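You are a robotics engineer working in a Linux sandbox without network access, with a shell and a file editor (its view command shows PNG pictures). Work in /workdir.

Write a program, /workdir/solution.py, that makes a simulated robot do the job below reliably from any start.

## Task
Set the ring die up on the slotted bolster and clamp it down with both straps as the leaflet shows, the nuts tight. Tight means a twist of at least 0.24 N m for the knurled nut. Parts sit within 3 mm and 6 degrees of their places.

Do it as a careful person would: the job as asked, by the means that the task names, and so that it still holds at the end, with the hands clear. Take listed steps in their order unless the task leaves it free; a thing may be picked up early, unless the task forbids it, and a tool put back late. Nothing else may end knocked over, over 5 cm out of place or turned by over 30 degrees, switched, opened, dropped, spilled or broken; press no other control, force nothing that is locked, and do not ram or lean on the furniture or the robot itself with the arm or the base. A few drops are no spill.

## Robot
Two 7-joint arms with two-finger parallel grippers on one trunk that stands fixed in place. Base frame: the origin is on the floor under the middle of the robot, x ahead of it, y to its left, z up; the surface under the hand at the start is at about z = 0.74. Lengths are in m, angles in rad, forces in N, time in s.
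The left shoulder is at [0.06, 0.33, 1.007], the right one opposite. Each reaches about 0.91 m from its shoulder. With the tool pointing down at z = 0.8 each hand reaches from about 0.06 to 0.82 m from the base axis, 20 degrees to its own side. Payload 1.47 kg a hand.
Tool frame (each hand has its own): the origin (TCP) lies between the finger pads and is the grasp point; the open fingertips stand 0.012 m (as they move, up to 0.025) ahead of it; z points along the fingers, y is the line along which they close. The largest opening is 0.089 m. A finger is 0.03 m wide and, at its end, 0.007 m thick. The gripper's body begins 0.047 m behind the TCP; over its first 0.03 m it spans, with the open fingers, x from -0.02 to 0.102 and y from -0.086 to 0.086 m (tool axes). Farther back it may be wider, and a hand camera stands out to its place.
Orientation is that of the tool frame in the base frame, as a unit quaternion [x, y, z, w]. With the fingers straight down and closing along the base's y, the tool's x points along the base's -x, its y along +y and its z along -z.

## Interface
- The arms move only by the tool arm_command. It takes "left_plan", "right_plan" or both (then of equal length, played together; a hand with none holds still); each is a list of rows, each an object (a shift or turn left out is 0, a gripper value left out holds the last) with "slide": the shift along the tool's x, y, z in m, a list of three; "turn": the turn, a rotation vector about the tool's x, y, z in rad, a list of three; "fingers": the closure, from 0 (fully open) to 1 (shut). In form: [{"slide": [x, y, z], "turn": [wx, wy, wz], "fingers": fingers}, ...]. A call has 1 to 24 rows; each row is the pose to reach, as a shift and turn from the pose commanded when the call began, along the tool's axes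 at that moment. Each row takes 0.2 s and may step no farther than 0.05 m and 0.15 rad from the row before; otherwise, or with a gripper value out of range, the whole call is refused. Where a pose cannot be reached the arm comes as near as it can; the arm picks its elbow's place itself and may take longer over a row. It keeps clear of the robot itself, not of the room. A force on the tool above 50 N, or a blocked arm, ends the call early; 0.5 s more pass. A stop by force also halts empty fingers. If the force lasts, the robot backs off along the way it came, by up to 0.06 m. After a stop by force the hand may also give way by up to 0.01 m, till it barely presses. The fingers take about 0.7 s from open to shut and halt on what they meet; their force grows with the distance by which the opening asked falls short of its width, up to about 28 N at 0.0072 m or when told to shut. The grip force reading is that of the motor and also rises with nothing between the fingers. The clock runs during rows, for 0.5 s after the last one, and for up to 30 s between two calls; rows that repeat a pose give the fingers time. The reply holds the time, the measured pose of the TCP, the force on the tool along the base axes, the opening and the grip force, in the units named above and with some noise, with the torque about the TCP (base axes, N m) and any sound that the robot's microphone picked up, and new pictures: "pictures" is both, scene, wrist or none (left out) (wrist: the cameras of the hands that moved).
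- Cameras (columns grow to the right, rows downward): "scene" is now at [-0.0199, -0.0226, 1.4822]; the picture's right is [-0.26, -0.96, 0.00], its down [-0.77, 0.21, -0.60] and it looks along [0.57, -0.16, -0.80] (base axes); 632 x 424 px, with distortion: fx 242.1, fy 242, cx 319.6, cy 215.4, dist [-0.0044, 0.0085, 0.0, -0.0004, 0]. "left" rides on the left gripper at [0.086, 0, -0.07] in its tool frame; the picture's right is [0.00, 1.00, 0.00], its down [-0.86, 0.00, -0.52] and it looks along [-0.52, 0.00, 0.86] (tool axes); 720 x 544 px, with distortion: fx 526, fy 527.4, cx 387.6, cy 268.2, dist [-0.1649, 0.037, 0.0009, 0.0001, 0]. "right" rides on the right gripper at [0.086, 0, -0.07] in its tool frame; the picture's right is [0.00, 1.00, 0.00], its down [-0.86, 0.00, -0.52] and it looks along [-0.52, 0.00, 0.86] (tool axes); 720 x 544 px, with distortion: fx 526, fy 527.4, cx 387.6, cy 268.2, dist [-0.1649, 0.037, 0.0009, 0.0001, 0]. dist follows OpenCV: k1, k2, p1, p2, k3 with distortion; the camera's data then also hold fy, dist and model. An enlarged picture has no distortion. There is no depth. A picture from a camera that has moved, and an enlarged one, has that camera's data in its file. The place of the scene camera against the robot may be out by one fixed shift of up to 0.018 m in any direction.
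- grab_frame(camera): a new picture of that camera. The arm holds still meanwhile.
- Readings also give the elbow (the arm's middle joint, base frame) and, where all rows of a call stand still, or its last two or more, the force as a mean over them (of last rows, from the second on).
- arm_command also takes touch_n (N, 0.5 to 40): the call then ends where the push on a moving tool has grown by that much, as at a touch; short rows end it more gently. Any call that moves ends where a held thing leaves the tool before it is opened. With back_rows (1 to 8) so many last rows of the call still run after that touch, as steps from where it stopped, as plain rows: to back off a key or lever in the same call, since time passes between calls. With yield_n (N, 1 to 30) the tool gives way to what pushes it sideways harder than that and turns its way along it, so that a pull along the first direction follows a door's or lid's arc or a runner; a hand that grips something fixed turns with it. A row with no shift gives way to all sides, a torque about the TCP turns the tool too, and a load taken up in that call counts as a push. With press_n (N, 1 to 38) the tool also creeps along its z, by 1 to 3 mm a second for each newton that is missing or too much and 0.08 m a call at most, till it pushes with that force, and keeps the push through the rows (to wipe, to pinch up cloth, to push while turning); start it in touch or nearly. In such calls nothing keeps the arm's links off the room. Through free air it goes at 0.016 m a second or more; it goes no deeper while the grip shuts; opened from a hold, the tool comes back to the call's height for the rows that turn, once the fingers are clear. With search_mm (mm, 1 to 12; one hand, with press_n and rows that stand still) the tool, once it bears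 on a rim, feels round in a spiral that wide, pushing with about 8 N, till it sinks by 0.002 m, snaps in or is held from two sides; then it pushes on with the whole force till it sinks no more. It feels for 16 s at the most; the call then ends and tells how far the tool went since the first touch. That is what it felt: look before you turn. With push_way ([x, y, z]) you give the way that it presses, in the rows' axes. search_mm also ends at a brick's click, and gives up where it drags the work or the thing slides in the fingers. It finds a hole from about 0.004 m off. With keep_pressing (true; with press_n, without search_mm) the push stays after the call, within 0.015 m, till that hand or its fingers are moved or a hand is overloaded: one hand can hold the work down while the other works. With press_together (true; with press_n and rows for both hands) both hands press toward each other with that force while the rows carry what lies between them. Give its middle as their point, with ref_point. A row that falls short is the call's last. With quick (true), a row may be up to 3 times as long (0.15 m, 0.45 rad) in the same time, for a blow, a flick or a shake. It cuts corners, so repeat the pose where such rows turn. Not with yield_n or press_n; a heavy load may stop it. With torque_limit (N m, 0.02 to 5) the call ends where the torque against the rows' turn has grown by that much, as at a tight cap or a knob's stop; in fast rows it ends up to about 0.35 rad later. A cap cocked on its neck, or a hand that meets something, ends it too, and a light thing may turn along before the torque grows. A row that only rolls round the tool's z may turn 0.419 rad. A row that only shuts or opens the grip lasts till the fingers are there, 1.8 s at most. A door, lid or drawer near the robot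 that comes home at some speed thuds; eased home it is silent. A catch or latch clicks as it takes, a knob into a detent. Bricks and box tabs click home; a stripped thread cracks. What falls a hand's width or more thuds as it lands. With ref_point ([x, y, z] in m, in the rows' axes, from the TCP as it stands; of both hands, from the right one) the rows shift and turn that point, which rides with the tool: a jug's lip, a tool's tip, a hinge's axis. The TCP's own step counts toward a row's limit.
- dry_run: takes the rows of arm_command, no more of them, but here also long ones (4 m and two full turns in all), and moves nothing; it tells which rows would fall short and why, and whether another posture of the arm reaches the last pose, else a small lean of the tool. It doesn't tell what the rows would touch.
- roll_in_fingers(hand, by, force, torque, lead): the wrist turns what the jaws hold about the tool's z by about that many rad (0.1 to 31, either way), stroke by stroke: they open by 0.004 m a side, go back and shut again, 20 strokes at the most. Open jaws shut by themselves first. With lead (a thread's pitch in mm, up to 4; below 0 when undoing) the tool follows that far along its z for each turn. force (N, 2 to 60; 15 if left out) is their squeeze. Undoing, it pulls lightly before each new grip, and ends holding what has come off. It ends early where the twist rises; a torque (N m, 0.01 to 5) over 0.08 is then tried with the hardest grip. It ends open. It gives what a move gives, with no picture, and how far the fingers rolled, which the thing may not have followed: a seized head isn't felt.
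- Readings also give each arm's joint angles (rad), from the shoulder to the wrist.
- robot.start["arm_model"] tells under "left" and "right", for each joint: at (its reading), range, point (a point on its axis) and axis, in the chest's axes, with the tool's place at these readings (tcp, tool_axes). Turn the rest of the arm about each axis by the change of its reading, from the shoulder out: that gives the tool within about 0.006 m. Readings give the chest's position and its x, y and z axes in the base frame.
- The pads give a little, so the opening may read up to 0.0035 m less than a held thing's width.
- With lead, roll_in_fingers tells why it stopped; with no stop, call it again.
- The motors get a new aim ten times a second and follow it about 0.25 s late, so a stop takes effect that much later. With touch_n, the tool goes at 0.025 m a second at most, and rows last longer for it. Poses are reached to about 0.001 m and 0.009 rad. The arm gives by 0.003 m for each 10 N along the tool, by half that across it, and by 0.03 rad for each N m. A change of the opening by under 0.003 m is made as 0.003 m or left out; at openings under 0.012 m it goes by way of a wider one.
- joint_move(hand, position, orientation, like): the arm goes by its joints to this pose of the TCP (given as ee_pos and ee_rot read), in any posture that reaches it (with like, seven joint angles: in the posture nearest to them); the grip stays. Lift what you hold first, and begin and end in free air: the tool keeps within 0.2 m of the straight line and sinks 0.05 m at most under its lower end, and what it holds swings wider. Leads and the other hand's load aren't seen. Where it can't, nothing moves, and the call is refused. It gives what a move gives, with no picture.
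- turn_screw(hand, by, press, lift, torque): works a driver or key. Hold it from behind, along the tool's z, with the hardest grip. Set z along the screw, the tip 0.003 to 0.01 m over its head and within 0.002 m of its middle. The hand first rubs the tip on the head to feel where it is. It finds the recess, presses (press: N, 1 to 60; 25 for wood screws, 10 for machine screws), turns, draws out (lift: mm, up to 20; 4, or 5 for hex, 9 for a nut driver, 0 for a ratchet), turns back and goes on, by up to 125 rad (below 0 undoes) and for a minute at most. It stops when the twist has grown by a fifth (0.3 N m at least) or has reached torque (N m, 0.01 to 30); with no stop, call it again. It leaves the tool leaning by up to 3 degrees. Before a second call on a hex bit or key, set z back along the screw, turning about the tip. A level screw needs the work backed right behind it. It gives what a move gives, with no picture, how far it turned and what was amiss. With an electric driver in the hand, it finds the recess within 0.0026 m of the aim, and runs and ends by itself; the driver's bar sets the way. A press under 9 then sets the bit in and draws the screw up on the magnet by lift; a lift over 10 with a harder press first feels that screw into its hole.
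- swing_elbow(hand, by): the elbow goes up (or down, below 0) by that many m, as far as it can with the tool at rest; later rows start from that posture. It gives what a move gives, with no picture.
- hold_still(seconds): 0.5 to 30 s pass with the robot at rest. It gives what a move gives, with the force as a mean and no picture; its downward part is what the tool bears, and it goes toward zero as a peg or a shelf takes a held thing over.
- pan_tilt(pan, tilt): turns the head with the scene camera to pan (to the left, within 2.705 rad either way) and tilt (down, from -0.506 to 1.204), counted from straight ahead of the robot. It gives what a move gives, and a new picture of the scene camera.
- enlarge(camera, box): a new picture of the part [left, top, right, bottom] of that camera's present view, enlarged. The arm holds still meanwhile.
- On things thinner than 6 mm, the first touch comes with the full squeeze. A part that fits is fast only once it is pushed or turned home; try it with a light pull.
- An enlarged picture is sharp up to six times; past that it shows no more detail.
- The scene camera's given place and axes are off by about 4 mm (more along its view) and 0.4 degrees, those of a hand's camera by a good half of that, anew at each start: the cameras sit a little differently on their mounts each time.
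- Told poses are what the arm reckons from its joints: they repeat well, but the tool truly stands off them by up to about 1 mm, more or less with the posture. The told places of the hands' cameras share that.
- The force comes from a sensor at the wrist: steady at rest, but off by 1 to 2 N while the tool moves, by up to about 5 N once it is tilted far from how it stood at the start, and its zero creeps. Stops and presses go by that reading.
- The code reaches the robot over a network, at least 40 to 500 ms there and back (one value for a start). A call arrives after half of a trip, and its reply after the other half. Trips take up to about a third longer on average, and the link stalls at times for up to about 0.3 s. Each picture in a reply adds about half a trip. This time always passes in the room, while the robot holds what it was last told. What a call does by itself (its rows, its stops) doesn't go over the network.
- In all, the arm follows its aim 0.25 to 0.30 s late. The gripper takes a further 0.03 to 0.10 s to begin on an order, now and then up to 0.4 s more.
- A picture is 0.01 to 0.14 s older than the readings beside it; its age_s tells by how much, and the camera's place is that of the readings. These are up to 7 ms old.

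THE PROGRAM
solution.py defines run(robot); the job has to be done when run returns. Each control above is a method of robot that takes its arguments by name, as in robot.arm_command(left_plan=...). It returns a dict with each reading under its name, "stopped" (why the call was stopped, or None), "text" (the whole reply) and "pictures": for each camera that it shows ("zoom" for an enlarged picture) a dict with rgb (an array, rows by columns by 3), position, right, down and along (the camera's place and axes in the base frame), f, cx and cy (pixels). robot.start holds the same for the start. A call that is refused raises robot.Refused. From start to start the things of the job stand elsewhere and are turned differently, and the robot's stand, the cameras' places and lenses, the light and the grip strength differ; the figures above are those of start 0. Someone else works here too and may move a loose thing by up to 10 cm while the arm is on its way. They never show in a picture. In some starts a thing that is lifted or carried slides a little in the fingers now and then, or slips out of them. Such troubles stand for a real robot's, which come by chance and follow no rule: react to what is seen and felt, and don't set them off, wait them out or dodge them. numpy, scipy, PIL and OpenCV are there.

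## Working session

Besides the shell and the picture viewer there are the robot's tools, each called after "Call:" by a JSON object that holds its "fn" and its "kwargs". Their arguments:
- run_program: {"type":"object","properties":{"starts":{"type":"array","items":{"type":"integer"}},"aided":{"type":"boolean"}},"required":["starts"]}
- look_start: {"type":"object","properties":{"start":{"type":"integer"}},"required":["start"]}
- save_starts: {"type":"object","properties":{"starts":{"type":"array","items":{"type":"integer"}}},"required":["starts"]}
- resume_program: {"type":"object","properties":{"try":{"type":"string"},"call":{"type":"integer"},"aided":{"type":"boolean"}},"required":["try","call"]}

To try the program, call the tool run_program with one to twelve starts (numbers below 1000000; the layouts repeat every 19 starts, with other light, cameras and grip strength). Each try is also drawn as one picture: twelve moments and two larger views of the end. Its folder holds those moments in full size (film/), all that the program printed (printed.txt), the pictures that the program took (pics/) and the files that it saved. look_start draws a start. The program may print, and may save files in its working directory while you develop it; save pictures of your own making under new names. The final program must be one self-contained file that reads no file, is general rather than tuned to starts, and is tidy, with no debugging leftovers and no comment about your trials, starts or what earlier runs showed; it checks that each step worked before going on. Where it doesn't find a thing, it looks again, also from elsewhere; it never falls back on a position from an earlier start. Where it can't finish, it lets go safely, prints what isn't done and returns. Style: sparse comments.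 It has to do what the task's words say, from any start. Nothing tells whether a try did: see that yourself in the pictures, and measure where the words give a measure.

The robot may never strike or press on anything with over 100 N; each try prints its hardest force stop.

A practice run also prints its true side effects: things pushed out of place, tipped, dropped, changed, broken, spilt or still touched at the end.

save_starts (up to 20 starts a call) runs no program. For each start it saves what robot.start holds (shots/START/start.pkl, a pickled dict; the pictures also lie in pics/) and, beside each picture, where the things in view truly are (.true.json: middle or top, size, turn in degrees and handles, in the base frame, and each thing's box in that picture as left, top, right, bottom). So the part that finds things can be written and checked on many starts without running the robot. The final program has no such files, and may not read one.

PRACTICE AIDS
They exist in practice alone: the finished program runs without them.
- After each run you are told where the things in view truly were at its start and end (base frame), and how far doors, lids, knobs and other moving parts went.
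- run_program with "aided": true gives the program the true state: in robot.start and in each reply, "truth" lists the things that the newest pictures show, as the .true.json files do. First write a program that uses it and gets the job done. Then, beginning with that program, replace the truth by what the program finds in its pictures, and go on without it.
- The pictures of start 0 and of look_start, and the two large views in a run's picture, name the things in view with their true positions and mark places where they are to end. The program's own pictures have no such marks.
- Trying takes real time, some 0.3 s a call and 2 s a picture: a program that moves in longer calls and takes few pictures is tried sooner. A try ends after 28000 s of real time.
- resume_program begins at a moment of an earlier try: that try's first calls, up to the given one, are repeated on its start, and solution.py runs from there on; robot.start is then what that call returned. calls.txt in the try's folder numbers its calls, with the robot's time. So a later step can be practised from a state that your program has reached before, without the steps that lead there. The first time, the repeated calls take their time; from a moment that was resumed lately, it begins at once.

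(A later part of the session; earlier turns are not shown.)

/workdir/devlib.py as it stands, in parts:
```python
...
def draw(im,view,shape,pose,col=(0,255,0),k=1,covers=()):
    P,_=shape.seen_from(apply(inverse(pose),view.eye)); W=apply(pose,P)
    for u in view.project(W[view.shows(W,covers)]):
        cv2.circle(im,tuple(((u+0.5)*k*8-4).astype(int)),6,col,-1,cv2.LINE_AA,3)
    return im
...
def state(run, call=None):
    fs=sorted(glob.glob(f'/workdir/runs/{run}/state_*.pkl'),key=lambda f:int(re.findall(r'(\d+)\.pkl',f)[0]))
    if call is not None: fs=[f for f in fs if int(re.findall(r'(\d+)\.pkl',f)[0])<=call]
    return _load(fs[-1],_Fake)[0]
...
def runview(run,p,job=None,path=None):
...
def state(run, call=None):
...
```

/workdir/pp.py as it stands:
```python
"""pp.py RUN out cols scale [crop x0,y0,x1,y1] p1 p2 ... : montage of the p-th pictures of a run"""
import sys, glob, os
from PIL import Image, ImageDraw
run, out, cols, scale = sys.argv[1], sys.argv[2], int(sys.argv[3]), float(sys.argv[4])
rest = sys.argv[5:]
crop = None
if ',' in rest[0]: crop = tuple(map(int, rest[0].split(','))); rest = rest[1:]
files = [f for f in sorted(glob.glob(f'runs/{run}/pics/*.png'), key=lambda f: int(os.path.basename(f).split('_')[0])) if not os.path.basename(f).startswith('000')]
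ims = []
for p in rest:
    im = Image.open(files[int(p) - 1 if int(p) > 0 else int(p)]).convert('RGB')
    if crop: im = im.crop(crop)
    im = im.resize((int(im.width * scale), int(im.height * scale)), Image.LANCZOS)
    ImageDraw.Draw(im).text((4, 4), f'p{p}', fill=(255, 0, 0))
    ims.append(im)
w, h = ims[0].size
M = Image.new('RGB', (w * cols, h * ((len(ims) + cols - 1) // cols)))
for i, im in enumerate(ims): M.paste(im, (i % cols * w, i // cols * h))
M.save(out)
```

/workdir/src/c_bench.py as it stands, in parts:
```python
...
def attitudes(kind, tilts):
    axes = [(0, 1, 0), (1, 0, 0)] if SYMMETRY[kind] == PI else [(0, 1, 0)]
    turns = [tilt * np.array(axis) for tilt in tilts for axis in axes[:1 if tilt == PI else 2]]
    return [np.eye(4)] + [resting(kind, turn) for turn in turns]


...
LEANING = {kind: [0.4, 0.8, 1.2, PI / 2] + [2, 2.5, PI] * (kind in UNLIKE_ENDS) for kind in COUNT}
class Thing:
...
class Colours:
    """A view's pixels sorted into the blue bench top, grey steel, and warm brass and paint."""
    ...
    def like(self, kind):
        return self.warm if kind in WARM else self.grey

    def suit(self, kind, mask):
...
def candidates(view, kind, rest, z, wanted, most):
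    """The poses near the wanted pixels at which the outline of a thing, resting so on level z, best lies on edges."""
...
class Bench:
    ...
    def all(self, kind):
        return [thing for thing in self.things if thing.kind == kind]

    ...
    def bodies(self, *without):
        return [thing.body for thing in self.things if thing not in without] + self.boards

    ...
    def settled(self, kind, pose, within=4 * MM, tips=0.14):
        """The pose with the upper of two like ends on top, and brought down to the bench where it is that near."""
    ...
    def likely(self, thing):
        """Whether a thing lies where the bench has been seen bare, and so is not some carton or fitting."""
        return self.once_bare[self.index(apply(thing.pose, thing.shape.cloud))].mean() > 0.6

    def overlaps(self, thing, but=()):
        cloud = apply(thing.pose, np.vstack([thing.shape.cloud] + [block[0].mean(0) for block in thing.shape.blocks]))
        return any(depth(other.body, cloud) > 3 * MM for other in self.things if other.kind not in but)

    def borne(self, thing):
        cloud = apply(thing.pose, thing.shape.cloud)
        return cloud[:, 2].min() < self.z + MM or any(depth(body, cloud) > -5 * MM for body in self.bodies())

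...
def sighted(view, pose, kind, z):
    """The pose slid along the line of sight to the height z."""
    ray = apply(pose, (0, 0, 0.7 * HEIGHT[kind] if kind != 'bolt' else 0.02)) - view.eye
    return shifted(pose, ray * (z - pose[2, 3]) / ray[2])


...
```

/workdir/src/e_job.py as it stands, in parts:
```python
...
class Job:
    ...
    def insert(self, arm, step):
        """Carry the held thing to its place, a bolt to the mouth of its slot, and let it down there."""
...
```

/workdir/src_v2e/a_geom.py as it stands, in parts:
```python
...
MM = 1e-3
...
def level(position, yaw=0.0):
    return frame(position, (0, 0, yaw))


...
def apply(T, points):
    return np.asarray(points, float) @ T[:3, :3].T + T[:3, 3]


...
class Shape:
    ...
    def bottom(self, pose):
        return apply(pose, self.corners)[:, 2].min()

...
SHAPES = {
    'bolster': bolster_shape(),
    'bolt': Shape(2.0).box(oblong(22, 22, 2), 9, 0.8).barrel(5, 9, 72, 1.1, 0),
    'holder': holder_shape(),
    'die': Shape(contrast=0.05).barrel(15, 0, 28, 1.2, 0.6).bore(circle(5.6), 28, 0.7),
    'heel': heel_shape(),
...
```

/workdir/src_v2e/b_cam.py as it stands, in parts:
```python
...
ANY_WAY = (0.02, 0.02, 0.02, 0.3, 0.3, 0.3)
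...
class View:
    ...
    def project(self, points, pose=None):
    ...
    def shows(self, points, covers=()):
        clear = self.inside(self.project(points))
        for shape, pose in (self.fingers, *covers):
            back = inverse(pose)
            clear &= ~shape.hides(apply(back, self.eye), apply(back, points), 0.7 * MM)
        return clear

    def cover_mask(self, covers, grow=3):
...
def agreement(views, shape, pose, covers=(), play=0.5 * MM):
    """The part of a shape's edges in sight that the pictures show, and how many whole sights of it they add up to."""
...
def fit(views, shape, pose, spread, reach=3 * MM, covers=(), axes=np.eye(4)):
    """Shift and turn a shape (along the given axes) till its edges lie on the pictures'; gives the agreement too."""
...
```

Call:
{"fn": "run_program", "kwargs": {"starts": [1002,1003,1004,1006,1009], "aided": true}}

```text
start 1002: the program ran to its end; ended at 742 s after 359 calls; force stops 0; side effects: none; picture: runs/039_start1002/film.png
truly, at the start (base frame, m): die holder middle [0.4, -0.157, 0.749], turned -90.0 degrees; ring die middle [0.468, -0.28, 0.754], turned 10.0 degrees; tee bolt middle [0.665, -0.046, 0.776], turned 67.0 degrees; heel block middle [0.711, 0.056, 0.75], turned 36.0 degrees; clamp strap middle [0.56, 0.186, 0.746], turned 109.0 degrees; thick washer middle [0.523, 0.077, 0.744], turned 156.0 degrees; tee bolt middle [0.391, -0.264, 0.776], turned 104.0 degrees; heel block middle [0.673, -0.323, 0.75], turned -155.0 degrees; clamp strap middle [0.424, -0.362, 0.746], turned -132.0 degrees; knurled nut middle [0.6, 0.079, 0.749], turned 66.0 degrees; knurled nut middle [0.394, -0.033, 0.749], turned 108.0 degrees; slotted bolster middle [0.539, -0.11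, 0.76], turned -90.0 degrees; clip carton middle [0.418, 0.27, 0.749], turned 0.0 degrees; tag carton middle [0.528, 0.27, 0.749], turned 0.0 degrees; leaflet middle [0.822, -0.221, 0.873], turned -90.0 degrees; brown mailer right inner wall middle [0.461, 0.341, 0.741], turned to 0.0 degrees (shut 90.0, open 0.0)
truly, at the end (base frame, m): die holder middle [0.548, -0.11, 0.777], turned -90.0 degrees; tee bolt middle [0.548, -0.182, 0.785], turned 87.0 degrees; heel block middle [0.549, -0.004, 0.775], turned 90.0 degrees; clamp strap middle [0.548, -0.037, 0.792], turned -90.0 degrees; thick washer middle [0.549, -0.182, 0.802], turned -172.0 degrees; heel block middle [0.548, -0.216, 0.775], turned -90.0 degrees; clamp strap middle [0.549, -0.182, 0.792], turned -90.0 degrees; knurled nut middle [0.548, -0.182, 0.815], turned -46.0 degrees; knurled nut middle [0.548, -0.038, 0.815], turned 112.0 degrees; brown mailer left front ear middle [0.372, 0.661, 0.741], turned to -0.0 degrees (shut 90.0, open 0.0); brown mailer front wall middle [0.371, 0.54, 0.741], turned to 0.0 degrees (shut 90.0, open 0.0); brown mailer left outer wall middle [0.461, 0.67, 0.741], turned to -0.0 degrees (shut 90.0, open 0.0); brown mailer left inner wall middle [0.461, 0.739, 0.741], turned to 0.0 degrees (shut 90.0, open 0.0); brown mailer middle [0.461, 0.54, 0.741], turned -90.0 degrees; brown mailer left back ear middle [0.55, 0.661, 0.741], turned to 0.0 degrees (shut 90.0, open 0.0)
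truly, parts that move: brown mailer right inner wall turns from 90 (shut) to 0 (open) degrees: 0 at the start, 0 to 0 on the way, 0 at the end; brown mailer left front ear turns from 90 (shut) to 0 (open) degrees: -0 at the start, -0 to -0 on the way, -0 at the end; brown mailer front wall turns from 90 (shut) to 0 (open) degrees: 0 at the start, 0 to 0 on the way, 0 at the end; brown mailer left outer wall turns from 90 (shut) to 0 (open) degrees: -0 at the start, -0 to -0 on the way, -0 at the end; brown mailer left inner wall turns from 90 (shut) to 0 (open) degrees: 0 at the start, 0 to 0 on the way, 0 at the end; brown mailer left wall top turns from 90 (shut) to 0 (open) degrees: 0 at the start, 0 to 0 on the way, 0 at the end; brown mailer right wall top turns from 90 (shut) to 0 (open) degrees: 0 at the start, 0 to 0 on the way, 0 at the end; brown mailer right back ear turns from 90 (shut) to 0 (open) degrees: 0 at the start, 0 to 0 on the way, 0 at the end
Trying again: the right arm stopped in row 5 (right hand): the held thing left the tool; the commanded pose is now the measured one.
Trying again: the right arm stopped in row 5 (right hand): the held thing left the tool; the commanded pose is now the measured one.
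355 p75 DONE
The die is set up and clamped.

start 1003: the program ran to its end; ended at 852 s after 375 calls; force stops 0; side effects: none; picture: runs/039_start1003/film.png
truly, at the start (base frame, m): die holder middle [0.354, -0.317, 0.749], turned 95.0 degrees; ring die middle [0.348, -0.148, 0.754], turned 91.0 degrees; tee bolt middle [0.401, -0.048, 0.776], turned 119.0 degrees; heel block middle [0.545, 0.059, 0.75], turned -138.0 degrees; clamp strap middle [0.296, 0.103, 0.746], turned -107.0 degrees; tee bolt middle [0.609, 0.024, 0.776], turned 94.0 degrees; clamp strap middle [0.408, -0.435, 0.746], turned -107.0 degrees; thick washer middle [0.505, -0.333, 0.744], turned 155.0 degrees; knurled nut middle [0.478, 0.159, 0.749], turned -152.0 degrees; knurled nut middle [0.526, -0.48, 0.749], turned 36.0 degrees; slotted bolster middle [0.489, -0.11, 0.76], turned -90.0 degrees; tag carton middle [0.478, 0.27, 0.749], turned 0.0 degrees; clip carton middle [0.368, 0.27, 0.749], turned 0.0 degrees; leaflet middle [0.788, -0.032, 0.873], turned -89.0 degrees; brown mailer right inner wall middle [0.412, 0.341, 0.741], turned to 0.0 degrees (shut 90.0, open 0.0)
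truly, at the end (base frame, m): die holder middle [0.498, -0.11, 0.777], turned 90.0 degrees; tee bolt middle [0.498, -0.038, 0.785], turned 88.0 degrees; heel block middle [0.497, -0.003, 0.775], turned -90.0 degrees; clamp strap middle [0.498, -0.037, 0.792], turned -91.0 degrees; thick washer middle [0.498, -0.182, 0.802], turned -4.0 degrees; tee bolt middle [0.498, -0.182, 0.785], turned 88.0 degrees; heel block middle [0.499, -0.216, 0.775], turned 90.0 degrees; clamp strap middle [0.498, -0.183, 0.792], turned -90.0 degrees; knurled nut middle [0.498, -0.182, 0.815], turned 147.0 degrees; brown mailer left front ear middle [0.322, 0.661, 0.741], turned to -0.0 degrees (shut 90.0, open 0.0); brown mailer left outer wall middle [0.412, 0.67, 0.741], turned to -0.0 degrees (shut 90.0, open 0.0); brown mailer left inner wall middle [0.412, 0.739, 0.741], turned to 0.0 degrees (shut 90.0, open 0.0); brown mailer front wall middle [0.321, 0.54, 0.741], turned to 0.0 degrees (shut 90.0, open 0.0); brown mailer middle [0.412, 0.54, 0.741], turned -90.0 degrees; brown mailer left back ear middle [0.501, 0.661, 0.741], turned to 0.0 degrees (shut 90.0, open 0.0); brown mailer back wall middle [0.502, 0.54, 0.741], turned to -0.0 degrees (shut 90.0, open 0.0)
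truly, parts that move: brown mailer right inner wall turns from 90 (shut) to 0 (open) degrees: 0 at the start, 0 to 0 on the way, 0 at the end; brown mailer left front ear turns from 90 (shut) to 0 (open) degrees: -0 at the start, -0 to -0 on the way, -0 at the end; brown mailer left outer wall turns from 90 (shut) to 0 (open) degrees: -0 at the start, -0 to -0 on the way, -0 at the end; brown mailer left inner wall turns from 90 (shut) to 0 (open) degrees: 0 at the start, 0 to 0 on the way, 0 at the end; brown mailer front wall turns from 90 (shut) to 0 (open) degrees: 0 at the start, 0 to 0 on the way, 0 at the end; brown mailer left back ear turns from 90 (shut) to 0 (open) degrees: 0 at the start, 0 to 0 on the way, 0 at the end; brown mailer left wall top turns from 90 (shut) to 0 (open) degrees: 0 at the start, 0 to 0 on the way, 0 at the end; brown mailer right back ear turns from 90 (shut) to 0 (open) degrees: 0 at the start, 0 to 0 on the way, 0 at the end
Trying again: the holder is not held as it should be.
Trying again: the right arm stopped in row 4 (right hand): the held thing left the tool; the commanded pose is now the measured one.
Trying again: the right arm stopped in row 5 (right hand): the held thing left the tool; the commanded pose is now the measured one.
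Trying again: the right arm stopped in row 4 (right hand): the held thing left the tool; the commanded pose is now the measured one.
Trying again: the nut did not go in.
372 p76 DONE
The die is set up and clamped.

start 1004: the program ran to its end; ended at 656 s after 300 calls; force stops 0; side effects: none; picture: runs/039_start1004/film.png
truly, at the start (base frame, m): die holder middle [0.348, -0.29, 0.749], turned 4.0 degrees; ring die middle [0.309, 0.059, 0.754], turned -141.0 degrees; tee bolt middle [0.37, -0.101, 0.776], turned 102.0 degrees; heel block middle [0.606, 0.012, 0.75], turned -152.0 degrees; clamp strap middle [0.426, 0.117, 0.746], turned -57.0 degrees; thick washer middle [0.424, 0.207, 0.744], turned 52.0 degrees; tee bolt middle [0.4, -0.399, 0.776], turned -174.0 degrees; heel block middle [0.379, -0.031, 0.75], turned -164.0 degrees; clamp strap middle [0.59, -0.15, 0.746], turned 76.0 degrees; thick washer middle [0.622, -0.047, 0.744], turned -124.0 degrees; knurled nut middle [0.292, -0.052, 0.749], turned -19.0 degrees; knurled nut middle [0.449, -0.484, 0.749], turned 112.0 degrees; slotted bolster middle [0.489, -0.11, 0.76], turned -90.0 degrees; leaflet middle [0.761, -0.14, 0.873], turned -87.0 degrees; clip carton middle [0.368, 0.27, 0.749], turned 0.0 degrees; tag carton middle [0.478, 0.27, 0.749], turned 0.0 degrees
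truly, at the end (base frame, m): die holder middle [0.498, -0.11, 0.777], turned 90.0 degrees; ring die middle [0.499, -0.11, 0.782], turned -179.0 degrees; tee bolt middle [0.499, -0.182, 0.785], turned 89.0 degrees; heel block middle [0.498, -0.216, 0.775], turned -90.0 degrees; clamp strap middle [0.498, -0.181, 0.792], turned -90.0 degrees; thick washer middle [0.498, -0.182, 0.802], turned 5.0 degrees; heel block middle [0.499, -0.004, 0.775], turned -90.0 degrees; clamp strap middle [0.499, -0.039, 0.792], turned 90.0 degrees; thick washer middle [0.498, -0.038, 0.802], turned -120.0 degrees; knurled nut middle [0.499, -0.182, 0.815], turned -127.0 degrees; knurled nut middle [0.498, -0.038, 0.815], turned 119.0 degrees; brown mailer left front ear middle [0.322, 0.661, 0.741], turned to -0.0 degrees (shut 90.0, open 0.0); brown mailer left outer wall middle [0.411, 0.67, 0.741], turned to -0.0 degrees (shut 90.0, open 0.0); brown mailer left wall top middle [0.411, 0.705, 0.741], turned to 0.0 degrees (shut 90.0, open 0.0); brown mailer left inner wall middle [0.411, 0.739, 0.741], turned to 0.0 degrees (shut 90.0, open 0.0); brown mailer front wall middle [0.321, 0.54, 0.741], turned to 0.0 degrees (shut 90.0, open 0.0)
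truly, parts that move: brown mailer left front ear turns from 90 (shut) to 0 (open) degrees: -0 at the start, -0 to -0 on the way, -0 at the end; brown mailer left outer wall turns from 90 (shut) to 0 (open) degrees: -0 at the start, -0 to -0 on the way, -0 at the end; brown mailer left wall top turns from 90 (shut) to 0 (open) degrees: 0 at the start, 0 to 0 on the way, 0 at the end; brown mailer left inner wall turns from 90 (shut) to 0 (open) degrees: 0 at the start, 0 to 0 on the way, 0 at the end; brown mailer right inner wall turns from 90 (shut) to 0 (open) degrees: 0 at the start, 0 to 0 on the way, 0 at the end; brown mailer right wall top turns from 90 (shut) to 0 (open) degrees: 0 at the start, 0 to 0 on the way, 0 at the end; brown mailer right outer wall turns from 90 (shut) to 0 (open) degrees: -0 at the start, -0 to -0 on the way, -0 at the end; brown mailer front wall turns from 90 (shut) to 0 (open) degrees: 0 at the start, 0 to 0 on the way, 0 at the end
297 p58 DONE
The die is set up and clamped.

start 1006: the program ran to its end; ended at 1338 s after 177 calls; force stops 0; side effects: none; picture: runs/039_start1006/film.png
truly, at the start (base frame, m): die holder middle [0.551, 0.094, 0.749], turned 15.0 degrees; ring die middle [0.746, -0.29, 0.754], turned 100.0 degrees; tee bolt middle [0.522, 0.168, 0.776], turned -12.0 degrees; heel block middle [0.446, -0.012, 0.75], turned 117.0 degrees; clamp strap middle [0.684, 0.129, 0.746], turned 122.0 degrees; thick washer middle [0.448, 0.099, 0.744], turned 159.0 degrees; tee bolt middle [0.815, -0.322, 0.776], turned -113.0 degrees; heel block middle [0.511, -0.324, 0.75], turned 85.0 degrees; clamp strap middle [0.479, -0.428, 0.746], turned 110.0 degrees; thick washer middle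 [0.43, -0.201, 0.744], turned 41.0 degrees; knurled nut middle [0.395, 0.095, 0.749], turned -108.0 degrees; knurled nut middle [0.62, -0.304, 0.749], turned 146.0 degrees; clip carton middle [0.468, 0.27, 0.749], turned 0.0 degrees; slotted bolster middle [0.589, -0.11, 0.76], turned -90.0 degrees; tag carton middle [0.578, 0.27, 0.749], turned 0.0 degrees; brown mailer right inner wall middle [0.511, 0.341, 0.741], turned to 0.0 degrees (shut 90.0, open 0.0)
truly, at the end (base frame, m): die holder middle [0.551, 0.094, 0.749], turned 15.0 degrees; ring die middle [0.746, -0.29, 0.754], turned 100.0 degrees; tee bolt middle [0.598, -0.181, 0.784], turned -1.0 degrees; heel block middle [0.446, -0.012, 0.75], turned 117.0 degrees; clamp strap middle [0.684, 0.129, 0.746], turned 122.0 degrees; thick washer middle [0.448, 0.099, 0.744], turned 159.0 degrees; tee bolt middle [0.527, -0.016, 0.772], turned 34.0 degrees; heel block middle [0.511, -0.324, 0.75], turned 85.0 degrees; clamp strap middle [0.479, -0.428, 0.746], turned 110.0 degrees; thick washer middle [0.43, -0.201, 0.744], turned 41.0 degrees; knurled nut middle [0.395, 0.095, 0.749], turned -108.0 degrees; knurled nut middle [0.62, -0.304, 0.749], turned 146.0 degrees; brown mailer left front ear middle [0.422, 0.661, 0.741], turned to -0.0 degrees (shut 90.0, open 0.0); brown mailer front wall middle [0.421, 0.54, 0.741], turned to 0.0 degrees (shut 90.0, open 0.0); brown mailer left outer wall middle [0.511, 0.67, 0.741], turned to -0.0 degrees (shut 90.0, open 0.0); ear defenders middle [0.15, -0.8, 1.001], turned 170.0 degrees
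truly, parts that move: brown mailer right inner wall turns from 90 (shut) to 0 (open) degrees: 0 at the start, 0 to 0 on the way, 0 at the end; brown mailer front wall turns from 90 (shut) to 0 (open) degrees: 0 at the start, 0 to 0 on the way, 0 at the end; brown mailer left outer wall turns from 90 (shut) to 0 (open) degrees: -0 at the start, -0 to -0 on the way, -0 at the end; brown mailer left front ear turns from 90 (shut) to 0 (open) degrees: -0 at the start, -0 to -0 on the way, -0 at the end; brown mailer left wall top turns from 90 (shut) to 0 (open) degrees: 0 at the start, 0 to 0 on the way, 0 at the end; brown mailer right wall top turns from 90 (shut) to 0 (open) degrees: 0 at the start, 0 to 0 on the way, 0 at the end; brown mailer right outer wall turns from 90 (shut) to 0 (open) degrees: -0 at the start, -0 to -0 on the way, -0 at the end
Trying again: the right arm stopped in row 14 (right hand): the held thing left the tool; the commanded pose is now the measured one.
Trying again: no bolt was found.
Trying again: no bolt was found.
Stopped: no bolt was found.
Not done: left bolt, holder, die, right heel, left heel, right strap, left strap, right washer, left washer, right nut, left nut.

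start 1009: the program ran to its end; ended at 754 s after 354 calls; force stops 0; side effects: none; picture: runs/039_start1009/film.png
truly, at the start (base frame, m): die holder middle [0.391, -0.093, 0.749], turned -65.0 degrees; ring die middle [0.524, -0.398, 0.754], turned -71.0 degrees; tee bolt middle [0.639, 0.223, 0.776], turned -92.0 degrees; heel block middle [0.507, 0.156, 0.75], turned -2.0 degrees; clamp strap middle [0.72, -0.052, 0.746], turned -94.0 degrees; thick washer middle [0.41, -0.185, 0.744], turned -79.0 degrees; tee bolt middle [0.378, -0.38, 0.776], turned -111.0 degrees; heel block middle [0.685, -0.188, 0.75], turned 155.0 degrees; clamp strap middle [0.595, -0.314, 0.746], turned -49.0 degrees; thick washer middle [0.487, -0.001, 0.744], turned 173.0 degrees; knurled nut middle [0.447, 0.187, 0.749], turned -43.0 degrees; knurled nut middle [0.456, -0.308, 0.749], turned 90.0 degrees; slotted bolster middle [0.589, -0.11, 0.76], turned -90.0 degrees; clip carton middle [0.468, 0.27, 0.749], turned 0.0 degrees; tag carton middle [0.578, 0.27, 0.749], turned 0.0 degrees; brown mailer right inner wall middle [0.511, 0.341, 0.741], turned to 0.0 degrees (shut 90.0, open 0.0)
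truly, at the end (base frame, m): die holder middle [0.598, -0.11, 0.777], turned -90.0 degrees; tee bolt middle [0.598, -0.038, 0.785], turned 177.0 degrees; heel block middle [0.599, -0.216, 0.775], turned -90.0 degrees; clamp strap middle [0.598, -0.039, 0.792], turned -90.0 degrees; thick washer middle [0.598, -0.038, 0.802], turned -103.0 degrees; heel block middle [0.599, -0.004, 0.775], turned 90.0 degrees; clamp strap middle [0.598, -0.182, 0.792], turned -90.0 degrees; thick washer middle [0.598, -0.182, 0.802], turned -144.0 degrees; knurled nut middle [0.598, -0.182, 0.815], turned -132.0 degrees; knurled nut middle [0.598, -0.038, 0.815], turned 56.0 degrees; brown mailer left front ear middle [0.422, 0.661, 0.741], turned to -0.0 degrees (shut 90.0, open 0.0); brown mailer front wall middle [0.421, 0.54, 0.741], turned to 0.0 degrees (shut 90.0, open 0.0); brown mailer left outer wall middle [0.511, 0.67, 0.741], turned to -0.0 degrees (shut 90.0, open 0.0); ear defenders middle [0.15, -0.8, 1.001], turned 170.0 degrees; brown mailer left inner wall middle [0.511, 0.739, 0.741], turned to 0.0 degrees (shut 90.0, open 0.0); brown mailer middle [0.511, 0.54, 0.741], turned -90.0 degrees
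truly, parts that move: brown mailer right inner wall turns from 90 (shut) to 0 (open) degrees: 0 at the start, 0 to 0 on the way, 0 at the end; brown mailer left front ear turns from 90 (shut) to 0 (open) degrees: -0 at the start, -0 to -0 on the way, -0 at the end; brown mailer front wall turns from 90 (shut) to 0 (open) degrees: 0 at the start, 0 to 0 on the way, 0 at the end; brown mailer left outer wall turns from 90 (shut) to 0 (open) degrees: -0 at the start, -0 to -0 on the way, -0 at the end; brown mailer left inner wall turns from 90 (shut) to 0 (open) degrees: 0 at the start, 0 to 0 on the way, 0 at the end; brown mailer left wall top turns from 90 (shut) to 0 (open) degrees: 0 at the start, 0 to 0 on the way, 0 at the end; brown mailer right back ear turns from 90 (shut) to 0 (open) degrees: 0 at the start, 0 to 0 on the way, 0 at the end; brown mailer right outer wall turns from 90 (shut) to 0 (open) degrees: -0 at the start, -0 to -0 on the way, -0 at the end
Trying again: the fingers met something at the holder.
Trying again: the holder does not lie as it did.
Trying again: the right arm stopped in row 4 (right hand): the held thing left the tool; the commanded pose is now the measured one.
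351 p69 DONE
The die is set up and clamped.
```

```bash
cd /workdir; cut -c1-150 runs/039_start1006/log.txt | tail -25; python3 -c "
import json
for l in open('runs/039_start1006/truth.txt'):
    p,t=json.loads(l)
    b=[x[1:] for x in t if 'bolt' in x[0]]
    if 14<p<24: print(p,b)
"; python3 pp.py 039_start1006 dbg/a.png 3 0.8 $(seq 17 22)
```

```text
20 p6 felt -0.87
21 p6 cal [ 588.7 -109.6  740.4] 0.82 [ 2.5 -1.2 -2. ] [-2.3  3.3 -2.3]
44 p17 see bolt [-0.2  0.2  0. ]  0.70
47 p17 grip bolt room 6.00 gap 9.60 lean [0. 0. 0.] -0.54
48 p18  in hand [ 0.3 -0.4] 10.51 0.67 9.60
50 p19  in hand [-0.1  0.1] -10.36 0.70 9.60
52 p19  down [-0.2  0.3 -0.2] [0. 0.] [-0.6  0.3 -0.6] 9.60
54 p19  slid [-0.4  0.9  0. ] [-4.7 -0.3  1.6]
57 p20  sits bolt [-1.3  0.3  0. ] [0.  0.  0.5] 0.83
57 p20 relay bolt right 6.00
59 p21 see bolt [-0.3  0.4  0. ]  0.60
62 p21 grip bolt room 6.00 gap 9.60 lean [0. 2. 0.] -0.34
66 p22 put down [ 1.2  0.2 -0. ] lean [ 0.   1.9 -0. ] 0.75
69 p23 see bolt [ 0.3 -0.4  0. ]  0.72
71 p24 see bolt [0.3 0.1 0. ]  0.77
74 p24 grip bolt room 6.00 gap 9.60 lean [0. 0. 0.] 1.50
75 p25  in hand [-0.2  0.2] 5.37 0.78 9.60
76 p25 TROUBLE the right arm stopped in row 14 (right hand): the held thing left the tool; the commanded pose is now the measured one
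76 p25 lost bolt [566.5 -39.2 823.3]
108 p39 TROUBLE no bolt was found
141 p53 TROUBLE no bolt was found
176 p67 TROUBLE no bolt was found
177 p67 real time 1936.66 cpu 909.56
15 [[[0.522, 0.168, 0.776], -12.0, 0], [[0.815, -0.322, 0.776], -113.0, 0]]
16 [[[0.522, 0.168, 0.776], -12.0, 0], [[0.815, -0.322, 0.776], -113.0, 0]]
17 [[[0.522, 0.168, 0.776], -12.0, 0], [[0.815, -0.322, 0.776], -113.0, 0]]
18 [[[0.522, 0.168, 0.776], -12.0, 0], [[0.815, -0.322, 0.776], -113.0, 0]]
19 [[[0.546, -0.226, 0.871], 0.0, 0], [[0.815, -0.322, 0.776], -113.0, 0]]
20 [[[0.598, -0.181, 0.784], -1.0, 0], [[0.815, -0.322, 0.776], -113.0, 0]]
21 [[[0.598, -0.181, 0.784], -1.0, 0], [[0.815, -0.322, 0.776], -113.0, 0]]
22 [[[0.598, -0.181, 0.784], -1.0, 0], [[0.681, -0.321, 0.838], -178.0, 0]]
23 [[[0.598, -0.181, 0.784], -1.0, 0], [[0.716, -0.355, 0.776], -179.0, 0]]
```

View /workdir/dbg/a.png

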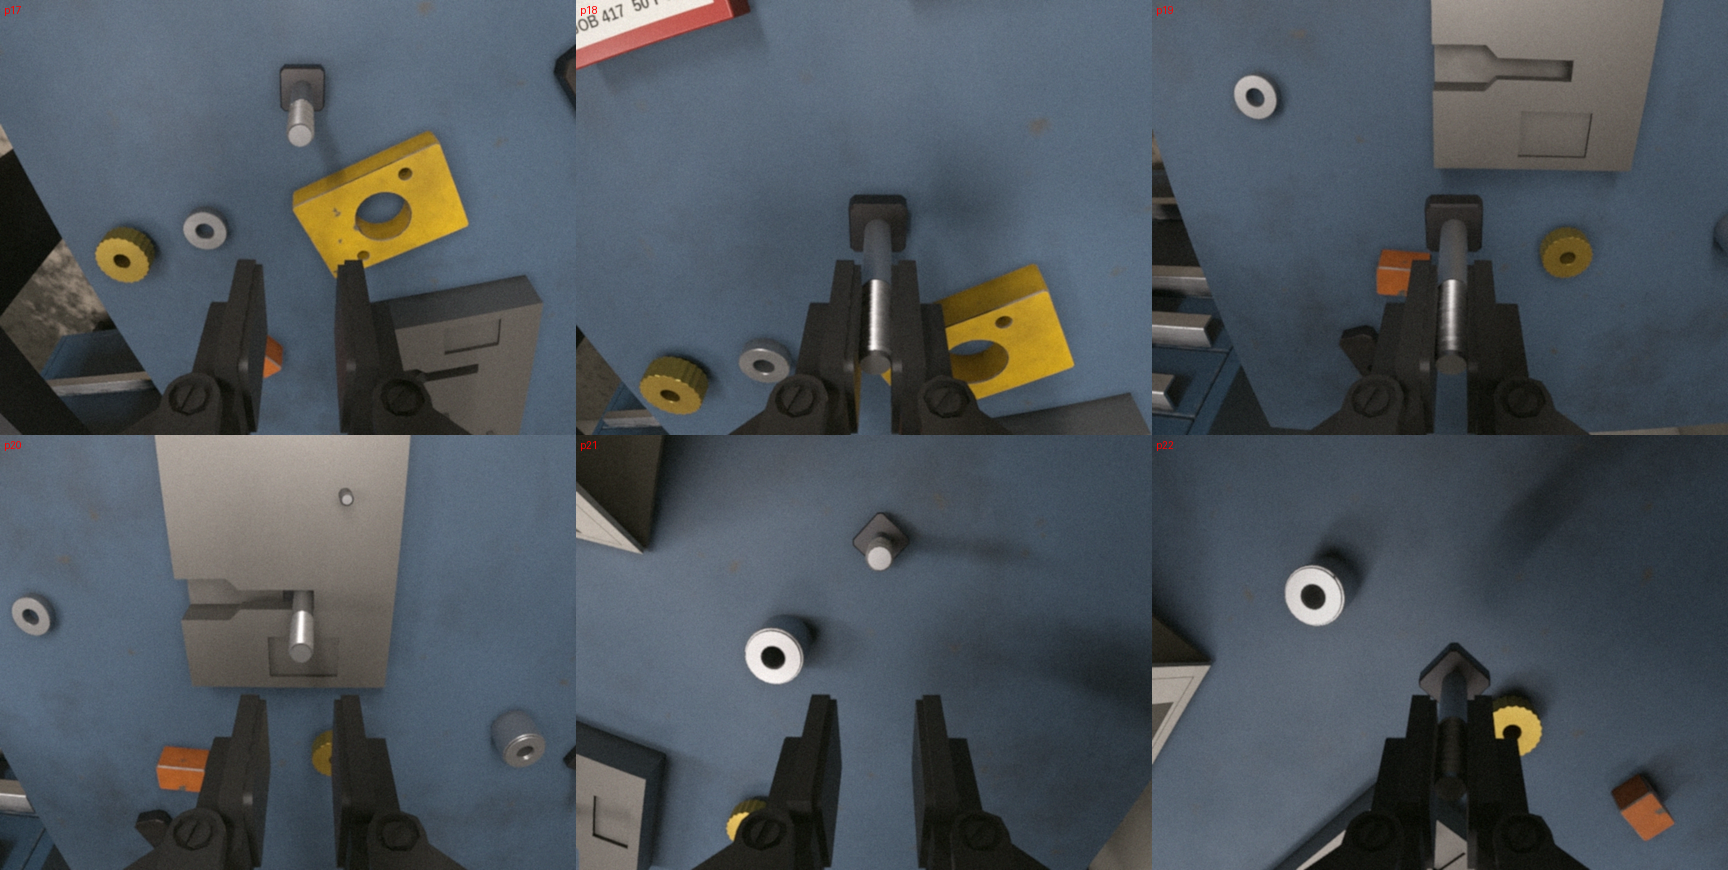

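```bash
cd /workdir; python3 -c "
import json
for l in open('runs/039_start1006/truth.txt'):
    p,t=json.loads(l)
    b=[x[1:] for x in t if 'bolt' in x[0]]
    if p in (26,27,39,67): print(p,b)
"; python3 pp.py 039_start1006 dbg/a.png 3 0.8 26 27 28 29 31 36; cat devlib.py; ls runs/039_start1006/*.pkl
```

```text
26 [[[0.598, -0.181, 0.784], -1.0, 0], [[0.527, -0.016, 0.772], 34.0, 96]]
27 [[[0.598, -0.181, 0.784], -1.0, 0], [[0.527, -0.016, 0.772], 34.0, 96]]
39 [[[0.598, -0.181, 0.784], -1.0, 0], [[0.527, -0.016, 0.772], 34.0, 96]]
67 [[[0.598, -0.181, 0.784], -1.0, 0], [[0.527, -0.016, 0.772], 34.0, 96]]
import glob, json, os, sys, re
import numpy as np, cv2
def source():
    return ''.join(open(f).read() for f in sorted(glob.glob('/workdir/src/*.py')))
exec(compile(source(),'sol','exec'))
NAMES={'die holder':'holder','ring die':'die','tee bolt':'bolt','heel block':'heel','clamp strap':'strap','thick washer':'washer','knurled nut':'nut','slotted bolster':'bolster'}
def loadpic(path):
    d=json.load(open(path[:-4]+'.json'))
    d['rgb']=cv2.cvtColor(cv2.imread(path),cv2.COLOR_BGR2RGB)
    return d
a_=np.arcsin(0.5173)
CAM=np.eye(4); CAM[:3,:3]=np.array([[0,1,0],[-np.cos(a_),0,-np.sin(a_)],[-np.sin(a_),0,np.cos(a_)]]).T; CAM[:3,3]=(0.0858,0,-0.0707)
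def loadview(path,gap=0.089,mount=np.eye(4)):
    d=loadpic(path)
    T=frame(d['position']); T[:3,:3]=np.array([d['right'],d['down'],d['along']]).T
    v=View(d,T@inverse(CAM),gap,mount); v.rgb=d['rgb']; return v
def rundir(s):
    return [d for d in sorted(glob.glob(f'/workdir/runs/00[567]_start{s}'))][0]
def survey(s):
    d=rundir(s)
    views=[loadview(f) for f in sorted(glob.glob(d+'/pics/*_right.png'))[1:]]
    truth=json.load(open(d+'/truth.json'))
    parts=[]
    for t in truth:
        if t['name'] in NAMES:
            parts.append((NAMES[t['name']],level((*t['centre'][:2],0.74),np.radians(t['yaw']))))
    return views,parts,truth
def draw(im,view,shape,pose,col=(0,255,0),k=1,covers=()):
    P,_=shape.seen_from(apply(inverse(pose),view.eye)); W=apply(pose,P)
    for u in view.project(W[view.shows(W,covers)]):
        cv2.circle(im,tuple(((u+0.5)*k*8-4).astype(int)),6,col,-1,cv2.LINE_AA,3)
    return im
class _Fake: start=None
def state(run, call=None):
    fs=sorted(glob.glob(f'/workdir/runs/{run}/state_*.pkl'),key=lambda f:int(re.findall(r'(\d+)\.pkl',f)[0]))
    if call is not None: fs=[f for f in fs if int(re.findall(r'(\d+)\.pkl',f)[0])<=call]
    return _load(fs[-1],_Fake)[0]
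def picfiles(run):
    return [f for f in sorted(glob.glob(f'/workdir/runs/{run}/pics/*.png'), key=lambda f: int(os.path.basename(f).split('_')[0])) if not os.path.basename(f).startswith('000')]
def traceline(run,p):
    for l in open(f'/workdir/runs/{run}/trace.txt'):
        if l.split()[1]==f'p{p}': return l
def runview(run,p,job=None,path=None):
    l=traceline(run,p)
    job=job or state(run,int(l.split()[0]))
    g=lambda k:np.array(re.findall(k+r'=\[([^\]]*)\]',l)[0].split(),float)
    path=path or picfiles(run)[p-1]
    arm=job.left if path.endswith('left.png') else job.right
    gap=float(re.findall(r'gap=([\d.]+)',l)[0])*MM
    v=loadview(path,gap,arm.mount); v.tool[:3,3]=g('pos')*MM
    return v
_state = state
def state(run, call=None):
    job=_state(run,call); b=job.bench
    for sh,_ in b.boards: sh.contrast=0.1
    for t in b.things+b.lost:
        for v in t.views: v.fingers[0].contrast=0.1
    if not hasattr(b,'awkward'): b.awkward=[]
    if not hasattr(b,'once_bare'): b.once_bare=b.ground>0
    if not hasattr(b,'beyond'): b.beyond=b.ground>5
    return job
runs/039_start1006/state_2.pkl
runs/039_start1006/state_57.pkl
```

View /workdir/dbg/a.png

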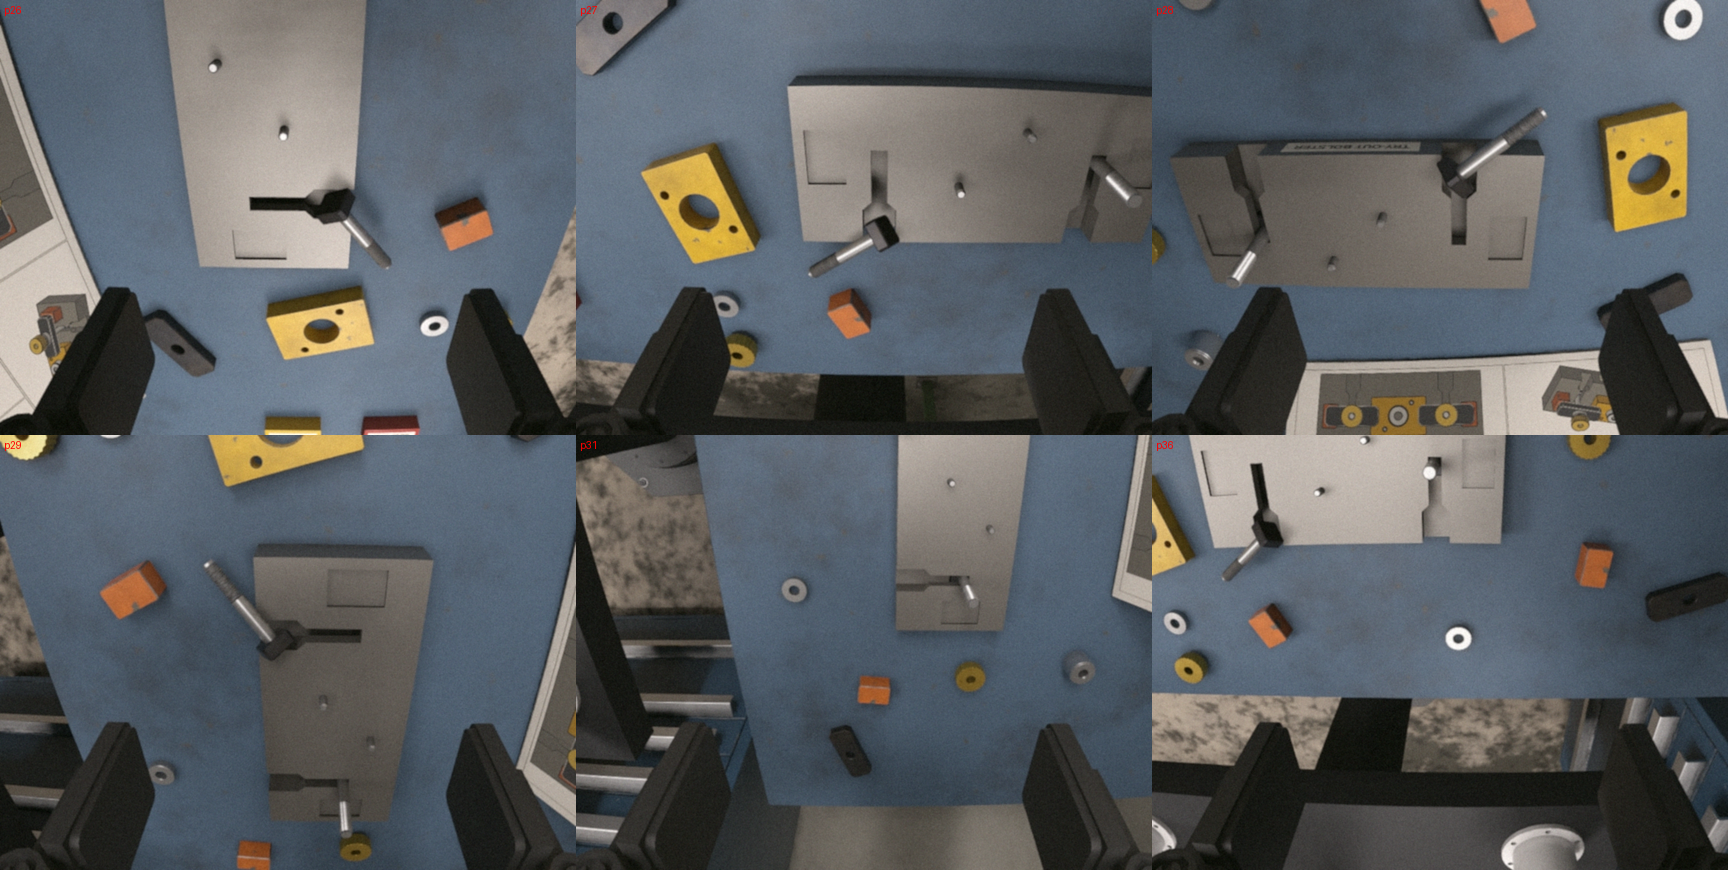

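```bash
cd /workdir; export OMP_NUM_THREADS=1 OPENBLAS_NUM_THREADS=1; nproc; cat > /tmp/t1.py <<'EOF'
import sys; sys.path.insert(0,'/workdir')
from devlib import *
import time
run='039_start1006'
job=state(run); bench=job.bench
loose=[t for t in bench.all('bolt') if t.loose][0]; bench.things.remove(loose)
vs={p:runview(run,p,job) for p in (26,27,28,29)}
true=np.array([.527,-.016,.772])
kind='bolt'; self=bench
for last in (27,28,29):
    *others, view=[vs[p] for p in range(26,last+1)]
    shape, colours, covers = SHAPES[kind], Colours(view, self.blue), self.bodies()
    small = [thing.body for thing in self.things if thing.kind != 'bolster']
    hidden = view.cover_mask([view.fingers] + small + self.boards, 2)
    print('--- last',last)
    t0=time.time()
    for tilt,rest in zip([0]+LEANING[kind],attitudes(kind, LEANING[kind])):
        for n,pose in enumerate(candidates(view, kind, rest, self.z + 0.025, colours.like(kind) & ~hidden, 30)):
            mid=apply(pose,(0,0,.036))
            if np.linalg.norm(view.project(mid)-view.project(true))>35: continue
            pose = fit([view], shape, pose, ANY_WAY, 2 * MM)[0]
            foot = self.z + pose[2, 3] - shape.bottom(pose)
            seeing = [other for other in others if other.shows(apply(pose, shape.corners)).mean() > 0.5][-3:]
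            poses = [sighted(view, pose, kind, foot + rise) for rise in np.arange(0, 75, 3) * MM]
            pose = max(poses, key=lambda pose: np.prod(agreement(seeing, shape, pose, covers, 1.2 * MM)))
            pose, support, share = fit(seeing + [view], shape, pose, ANY_WAY, 3 * MM, covers)
            inner = view.cover_mask([(shape, pose)], 0) & ~hidden
            thing = Thing(kind, self.settled(kind, pose), seeing + [view], support)
            print('%.2f'%tilt,'rank',n,np.round((thing.middle-true)*1e3,1),np.round(thing.pose[:3,2],2),'roll %.2f'%thing.pose[2,0],'sup %.2f share %.2f'%(support,share),colours.suit(kind,inner),self.likely(thing),self.borne(thing),self.overlaps(thing,('bolster',None)))
    print(time.time()-t0)
EOF
python3 /tmp/t1.py
```

```text
1
--- last 27
0.40 rank 3 [29.7 -8.  33.8] [0.37 0.1  0.92] roll -0.38 sup 0.19 share 2.00 True True True False
0.40 rank 4 [ 26.9 -12.7  36.8] [0.26 0.29 0.92] roll -0.39 sup 0.20 share 2.00 True True True False
0.80 rank 2 [47.  -7.5 57.3] [ 0.67 -0.32  0.67] roll -0.74 sup 0.22 share 2.00 True True False False
0.80 rank 7 [31.1 -5.2 27.5] [0.1  0.68 0.73] roll -0.69 sup 0.22 share 1.99 True True True False
1.20 rank 0 [3.8 2.4 5.2] [-0.38  0.82  0.42] roll -0.90 sup 0.32 share 1.63 True True True False
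1.57 rank 0 [-0.4  0.6 -3.1] [-0.59  0.81  0.04] roll -0.99 sup 0.38 share 1.49 True True True False
2.00 rank 1 [ 1.3 -1.4 -3.6] [-0.73  0.56 -0.4 ] roll -0.92 sup 0.28 share 1.97 True True True False
2.00 rank 3 [-0.8  5.9  5.3] [-0.65  0.69 -0.33] roll -0.92 sup 0.29 share 2.00 True True True False
2.00 rank 20 [-7.5  7.3 16. ] [-0.68  0.6  -0.43] roll -0.90 sup 0.22 share 2.00 False True False False
7.822301387786865
--- last 28
0.40 rank 7 [-35.4 -13.5  67.9] [-0.38  0.12  0.92] roll -0.40 sup 0.13 share 2.74 False True False False
0.40 rank 9 [-19.    3.4  54.3] [-0.32 -0.2   0.93] roll -0.36 sup 0.14 share 3.00 True True False False
0.80 rank 10 [-8.7  1.9 28.6] [-0.14 -0.73  0.67] roll -0.72 sup 0.14 share 3.00 True True True False
1.20 rank 9 [-11.5  -0.6  -0.9] [ 0.61 -0.78  0.09] roll -0.93 sup 0.22 share 3.00 False True True False
1.57 rank 0 [ 0.6  0.9 -1.1] [-0.63  0.78 -0.08] roll -0.96 sup 0.48 share 2.63 True True True False
1.57 rank 9 [-5.3  6.7 -1.3] [ 0.57 -0.82  0.04] roll -0.99 sup 0.23 share 2.91 True True True False
2.00 rank 6 [-2.7 -5.2 10.9] [ 0.56 -0.73 -0.39] roll -0.92 sup 0.19 share 2.95 True True True False
2.50 rank 2 [-28.1  -2.8  65.7] [-0.    0.59 -0.81] roll -0.59 sup 0.21 share 2.86 True True False False
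5.8793785572052
--- last 29
0.40 rank 0 [17.1  7.6 33.1] [0.15 0.35 0.92] roll -0.38 sup 0.14 share 3.99 True True True False
0.80 rank 4 [10.7  3.8 29. ] [-0.19  0.72  0.67] roll -0.74 sup 0.19 share 4.00 True True True False
0.80 rank 6 [ 1.1 22.7 31.1] [-0.12  0.74  0.66] roll -0.74 sup 0.14 share 4.00 True True True False
0.80 rank 14 [ 1.4 17.5 19.8] [ 0.66 -0.37  0.66] roll -0.75 sup 0.18 share 4.00 True True False False
1.20 rank 3 [5.1 1.8 5.2] [-0.45  0.84  0.31] roll -0.95 sup 0.24 share 3.38 True True True False
1.57 rank 1 [3.7 5.7 8.1] [-0.54  0.83  0.13] roll -0.99 sup 0.28 share 3.60 True True True False
2.00 rank 0 [ 1.8  1.1 -1.7] [-0.74  0.58 -0.33] roll -0.94 sup 0.27 share 3.99 True True True False
2.50 rank 0 [ 8.8 17.5 39.9] [-0.63  0.07 -0.77] roll -0.63 sup 0.15 share 4.00 True True False False
2.50 rank 5 [ 4.5 24.5 33.2] [-0.03 -0.58 -0.81] roll -0.58 sup 0.19 share 4.00 False True True False
7.483673810958862
```

```bash
cd /workdir; export OMP_NUM_THREADS=1 OPENBLAS_NUM_THREADS=1; cat > /tmp/t2.py <<'EOF'
import sys; sys.path.insert(0,'/workdir')
from devlib import *
import time
run='039_start1006'
job=state(run); bench=job.bench
loose=[t for t in bench.all('bolt') if t.loose][0]; bench.things.remove(loose)
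vs={p:runview(run,p,job) for p in (26,27,28,29)}
true=np.array([.527,-.016,.772])
kind='bolt'; self=bench
tiles=[]
for last in (27,28,29):
    *others, view=[vs[p] for p in range(26,last+1)]
    shape, colours, covers = SHAPES[kind], Colours(view, self.blue), self.bodies()
    small = [thing.body for thing in self.things if thing.kind != 'bolster']
    hidden = view.cover_mask([view.fingers] + small + self.boards, 2)
    print('--- last',last)
    found=[]
    for tilt,rest in zip([0]+LEANING[kind],attitudes(kind, LEANING[kind])):
        for n,pose in enumerate(candidates(view, kind, rest, self.z + 0.025, colours.like(kind) & ~hidden, 4)):
            pose = fit([view], shape, pose, ANY_WAY, 2 * MM)[0]
            foot = self.z + pose[2, 3] - shape.bottom(pose)
            seeing = [other for other in others if other.shows(apply(pose, shape.corners)).mean() > 0.5][-3:]
            poses = [sighted(view, pose, kind, foot + rise) for rise in np.arange(0, 75, 3) * MM]
            pose = max(poses, key=lambda pose: np.prod(agreement(seeing, shape, pose, covers, 1.2 * MM)))
            pose, support, share = fit(seeing + [view], shape, pose, ANY_WAY, 3 * MM, covers)
            found.append((support,share,pose,seeing+[view]))
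    found.sort(key=lambda f:-f[0])
    best=None
    for support,share,pose,views in found[:5]:
        t0=time.time()
        out=['%.2f'%support]
        for rnd in range(2):
            pose,support,share=max((fit(views,shape,pose@level((0,0,0),roll),ANY_WAY,4*MM,covers) for roll in (0,0.4,-0.4,0.8)),key=lambda r:r[1])
            out.append('%.2f'%support)
        th=Thing(kind,pose)
        print(out,'share %.1f'%share,np.round((th.middle-true)*1e3,1),np.round(pose[:3,2],2),np.round(pose[2,:2],2),'%.1f s'%(time.time()-t0))
        if best is None or support>best[0]: best=support,pose
    u,v=view.project(true).astype(int)
    im=cv2.resize(view.rgb,None,fx=3,fy=3,interpolation=cv2.INTER_CUBIC)
    draw(im,view,shape,best[1],k=3,covers=covers)
    im=cv2.copyMakeBorder(im,300,300,300,300,0)
    tiles.append(im[3*v+60:3*v+540,3*u+60:3*u+540])
cv2.imwrite('dbg/a.png',np.hstack(tiles)[...,::-1])
EOF
python3 /tmp/t2.py
```

```text
--- last 27
['0.43', '0.45', '0.46'] share 1.0 [-259.8  -67.7  -37.9] [-0.88 -0.23 -0.42] [-0.9   0.12] 0.1 s
['0.43', '0.44', '0.44'] share 1.0 [-114.1  -51.6   33.8] [-0.61  0.01 -0.79] [-0.61 -0.02] 0.1 s
['0.42', '0.39', '0.25'] share 0.7 [  71.1 -151.    13.6] [0.51 0.33 0.79] [-0.45 -0.41] 0.1 s
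['0.38', '0.41', '0.42'] share 1.5 [ 1.5 -2.  -3. ] [-0.59  0.81  0.05] [-0.94  0.33] 0.3 s
['0.37', '0.38', '0.38'] share 1.6 [-145.2  -16.7   -0.1] [-0.02  1.   -0.02] [-0.97 -0.24] 0.2 s
--- last 28
['0.48', '0.59', '0.58'] share 2.8 [0.2 1.  0.1] [-0.61  0.79 -0.09] [-0.87  0.48] 0.4 s
['0.30', '0.31', '0.31'] share 3.0 [ 43.1 -21.8   5.6] [ 0.99  0.03 -0.16] [-0.97 -0.18] 0.4 s
['0.27', '0.27', '0.26'] share 2.6 [ 29.7 -21.8   9.7] [ 0.87  0.01 -0.49] [-0.85 -0.19] 0.4 s
['0.27', '0.27', '0.26'] share 1.0 [   4.1 -127.4  -10.3] [-0.06  0.99  0.15] [-0.94  0.32] 0.3 s
['0.26', '0.28', '0.29'] share 2.3 [  1.8 -59.7  -4.6] [ 0.   -1.   -0.01] [-0.95 -0.32] 0.4 s
--- last 29
['0.50', '0.50', '0.51'] share 0.5 [-244.  -216.6  -20.6] [1.   0.07 0.05] [-0.86  0.51] 0.1 s
['0.37', '0.37', '0.37'] share 1.1 [-186.4  -89.    20.7] [0.91 0.3  0.29] [-0.94 -0.17] 0.2 s
['0.33', '0.34', '0.37'] share 1.6 [-174.1  -48.5    2.5] [-0.13 -0.53 -0.84] [-0.49  0.23] 0.3 s
['0.32', '0.33', '0.33'] share 2.4 [  76.3 -156.1   33. ] [ 0.02 -0.   -1.  ] [-0.02 -0.  ] 0.4 s
['0.29', '0.30', '0.32'] share 1.8 [-179.1  -93.4   15.7] [0.31 0.65 0.7 ] [-0.69  0.21] 0.2 s
```

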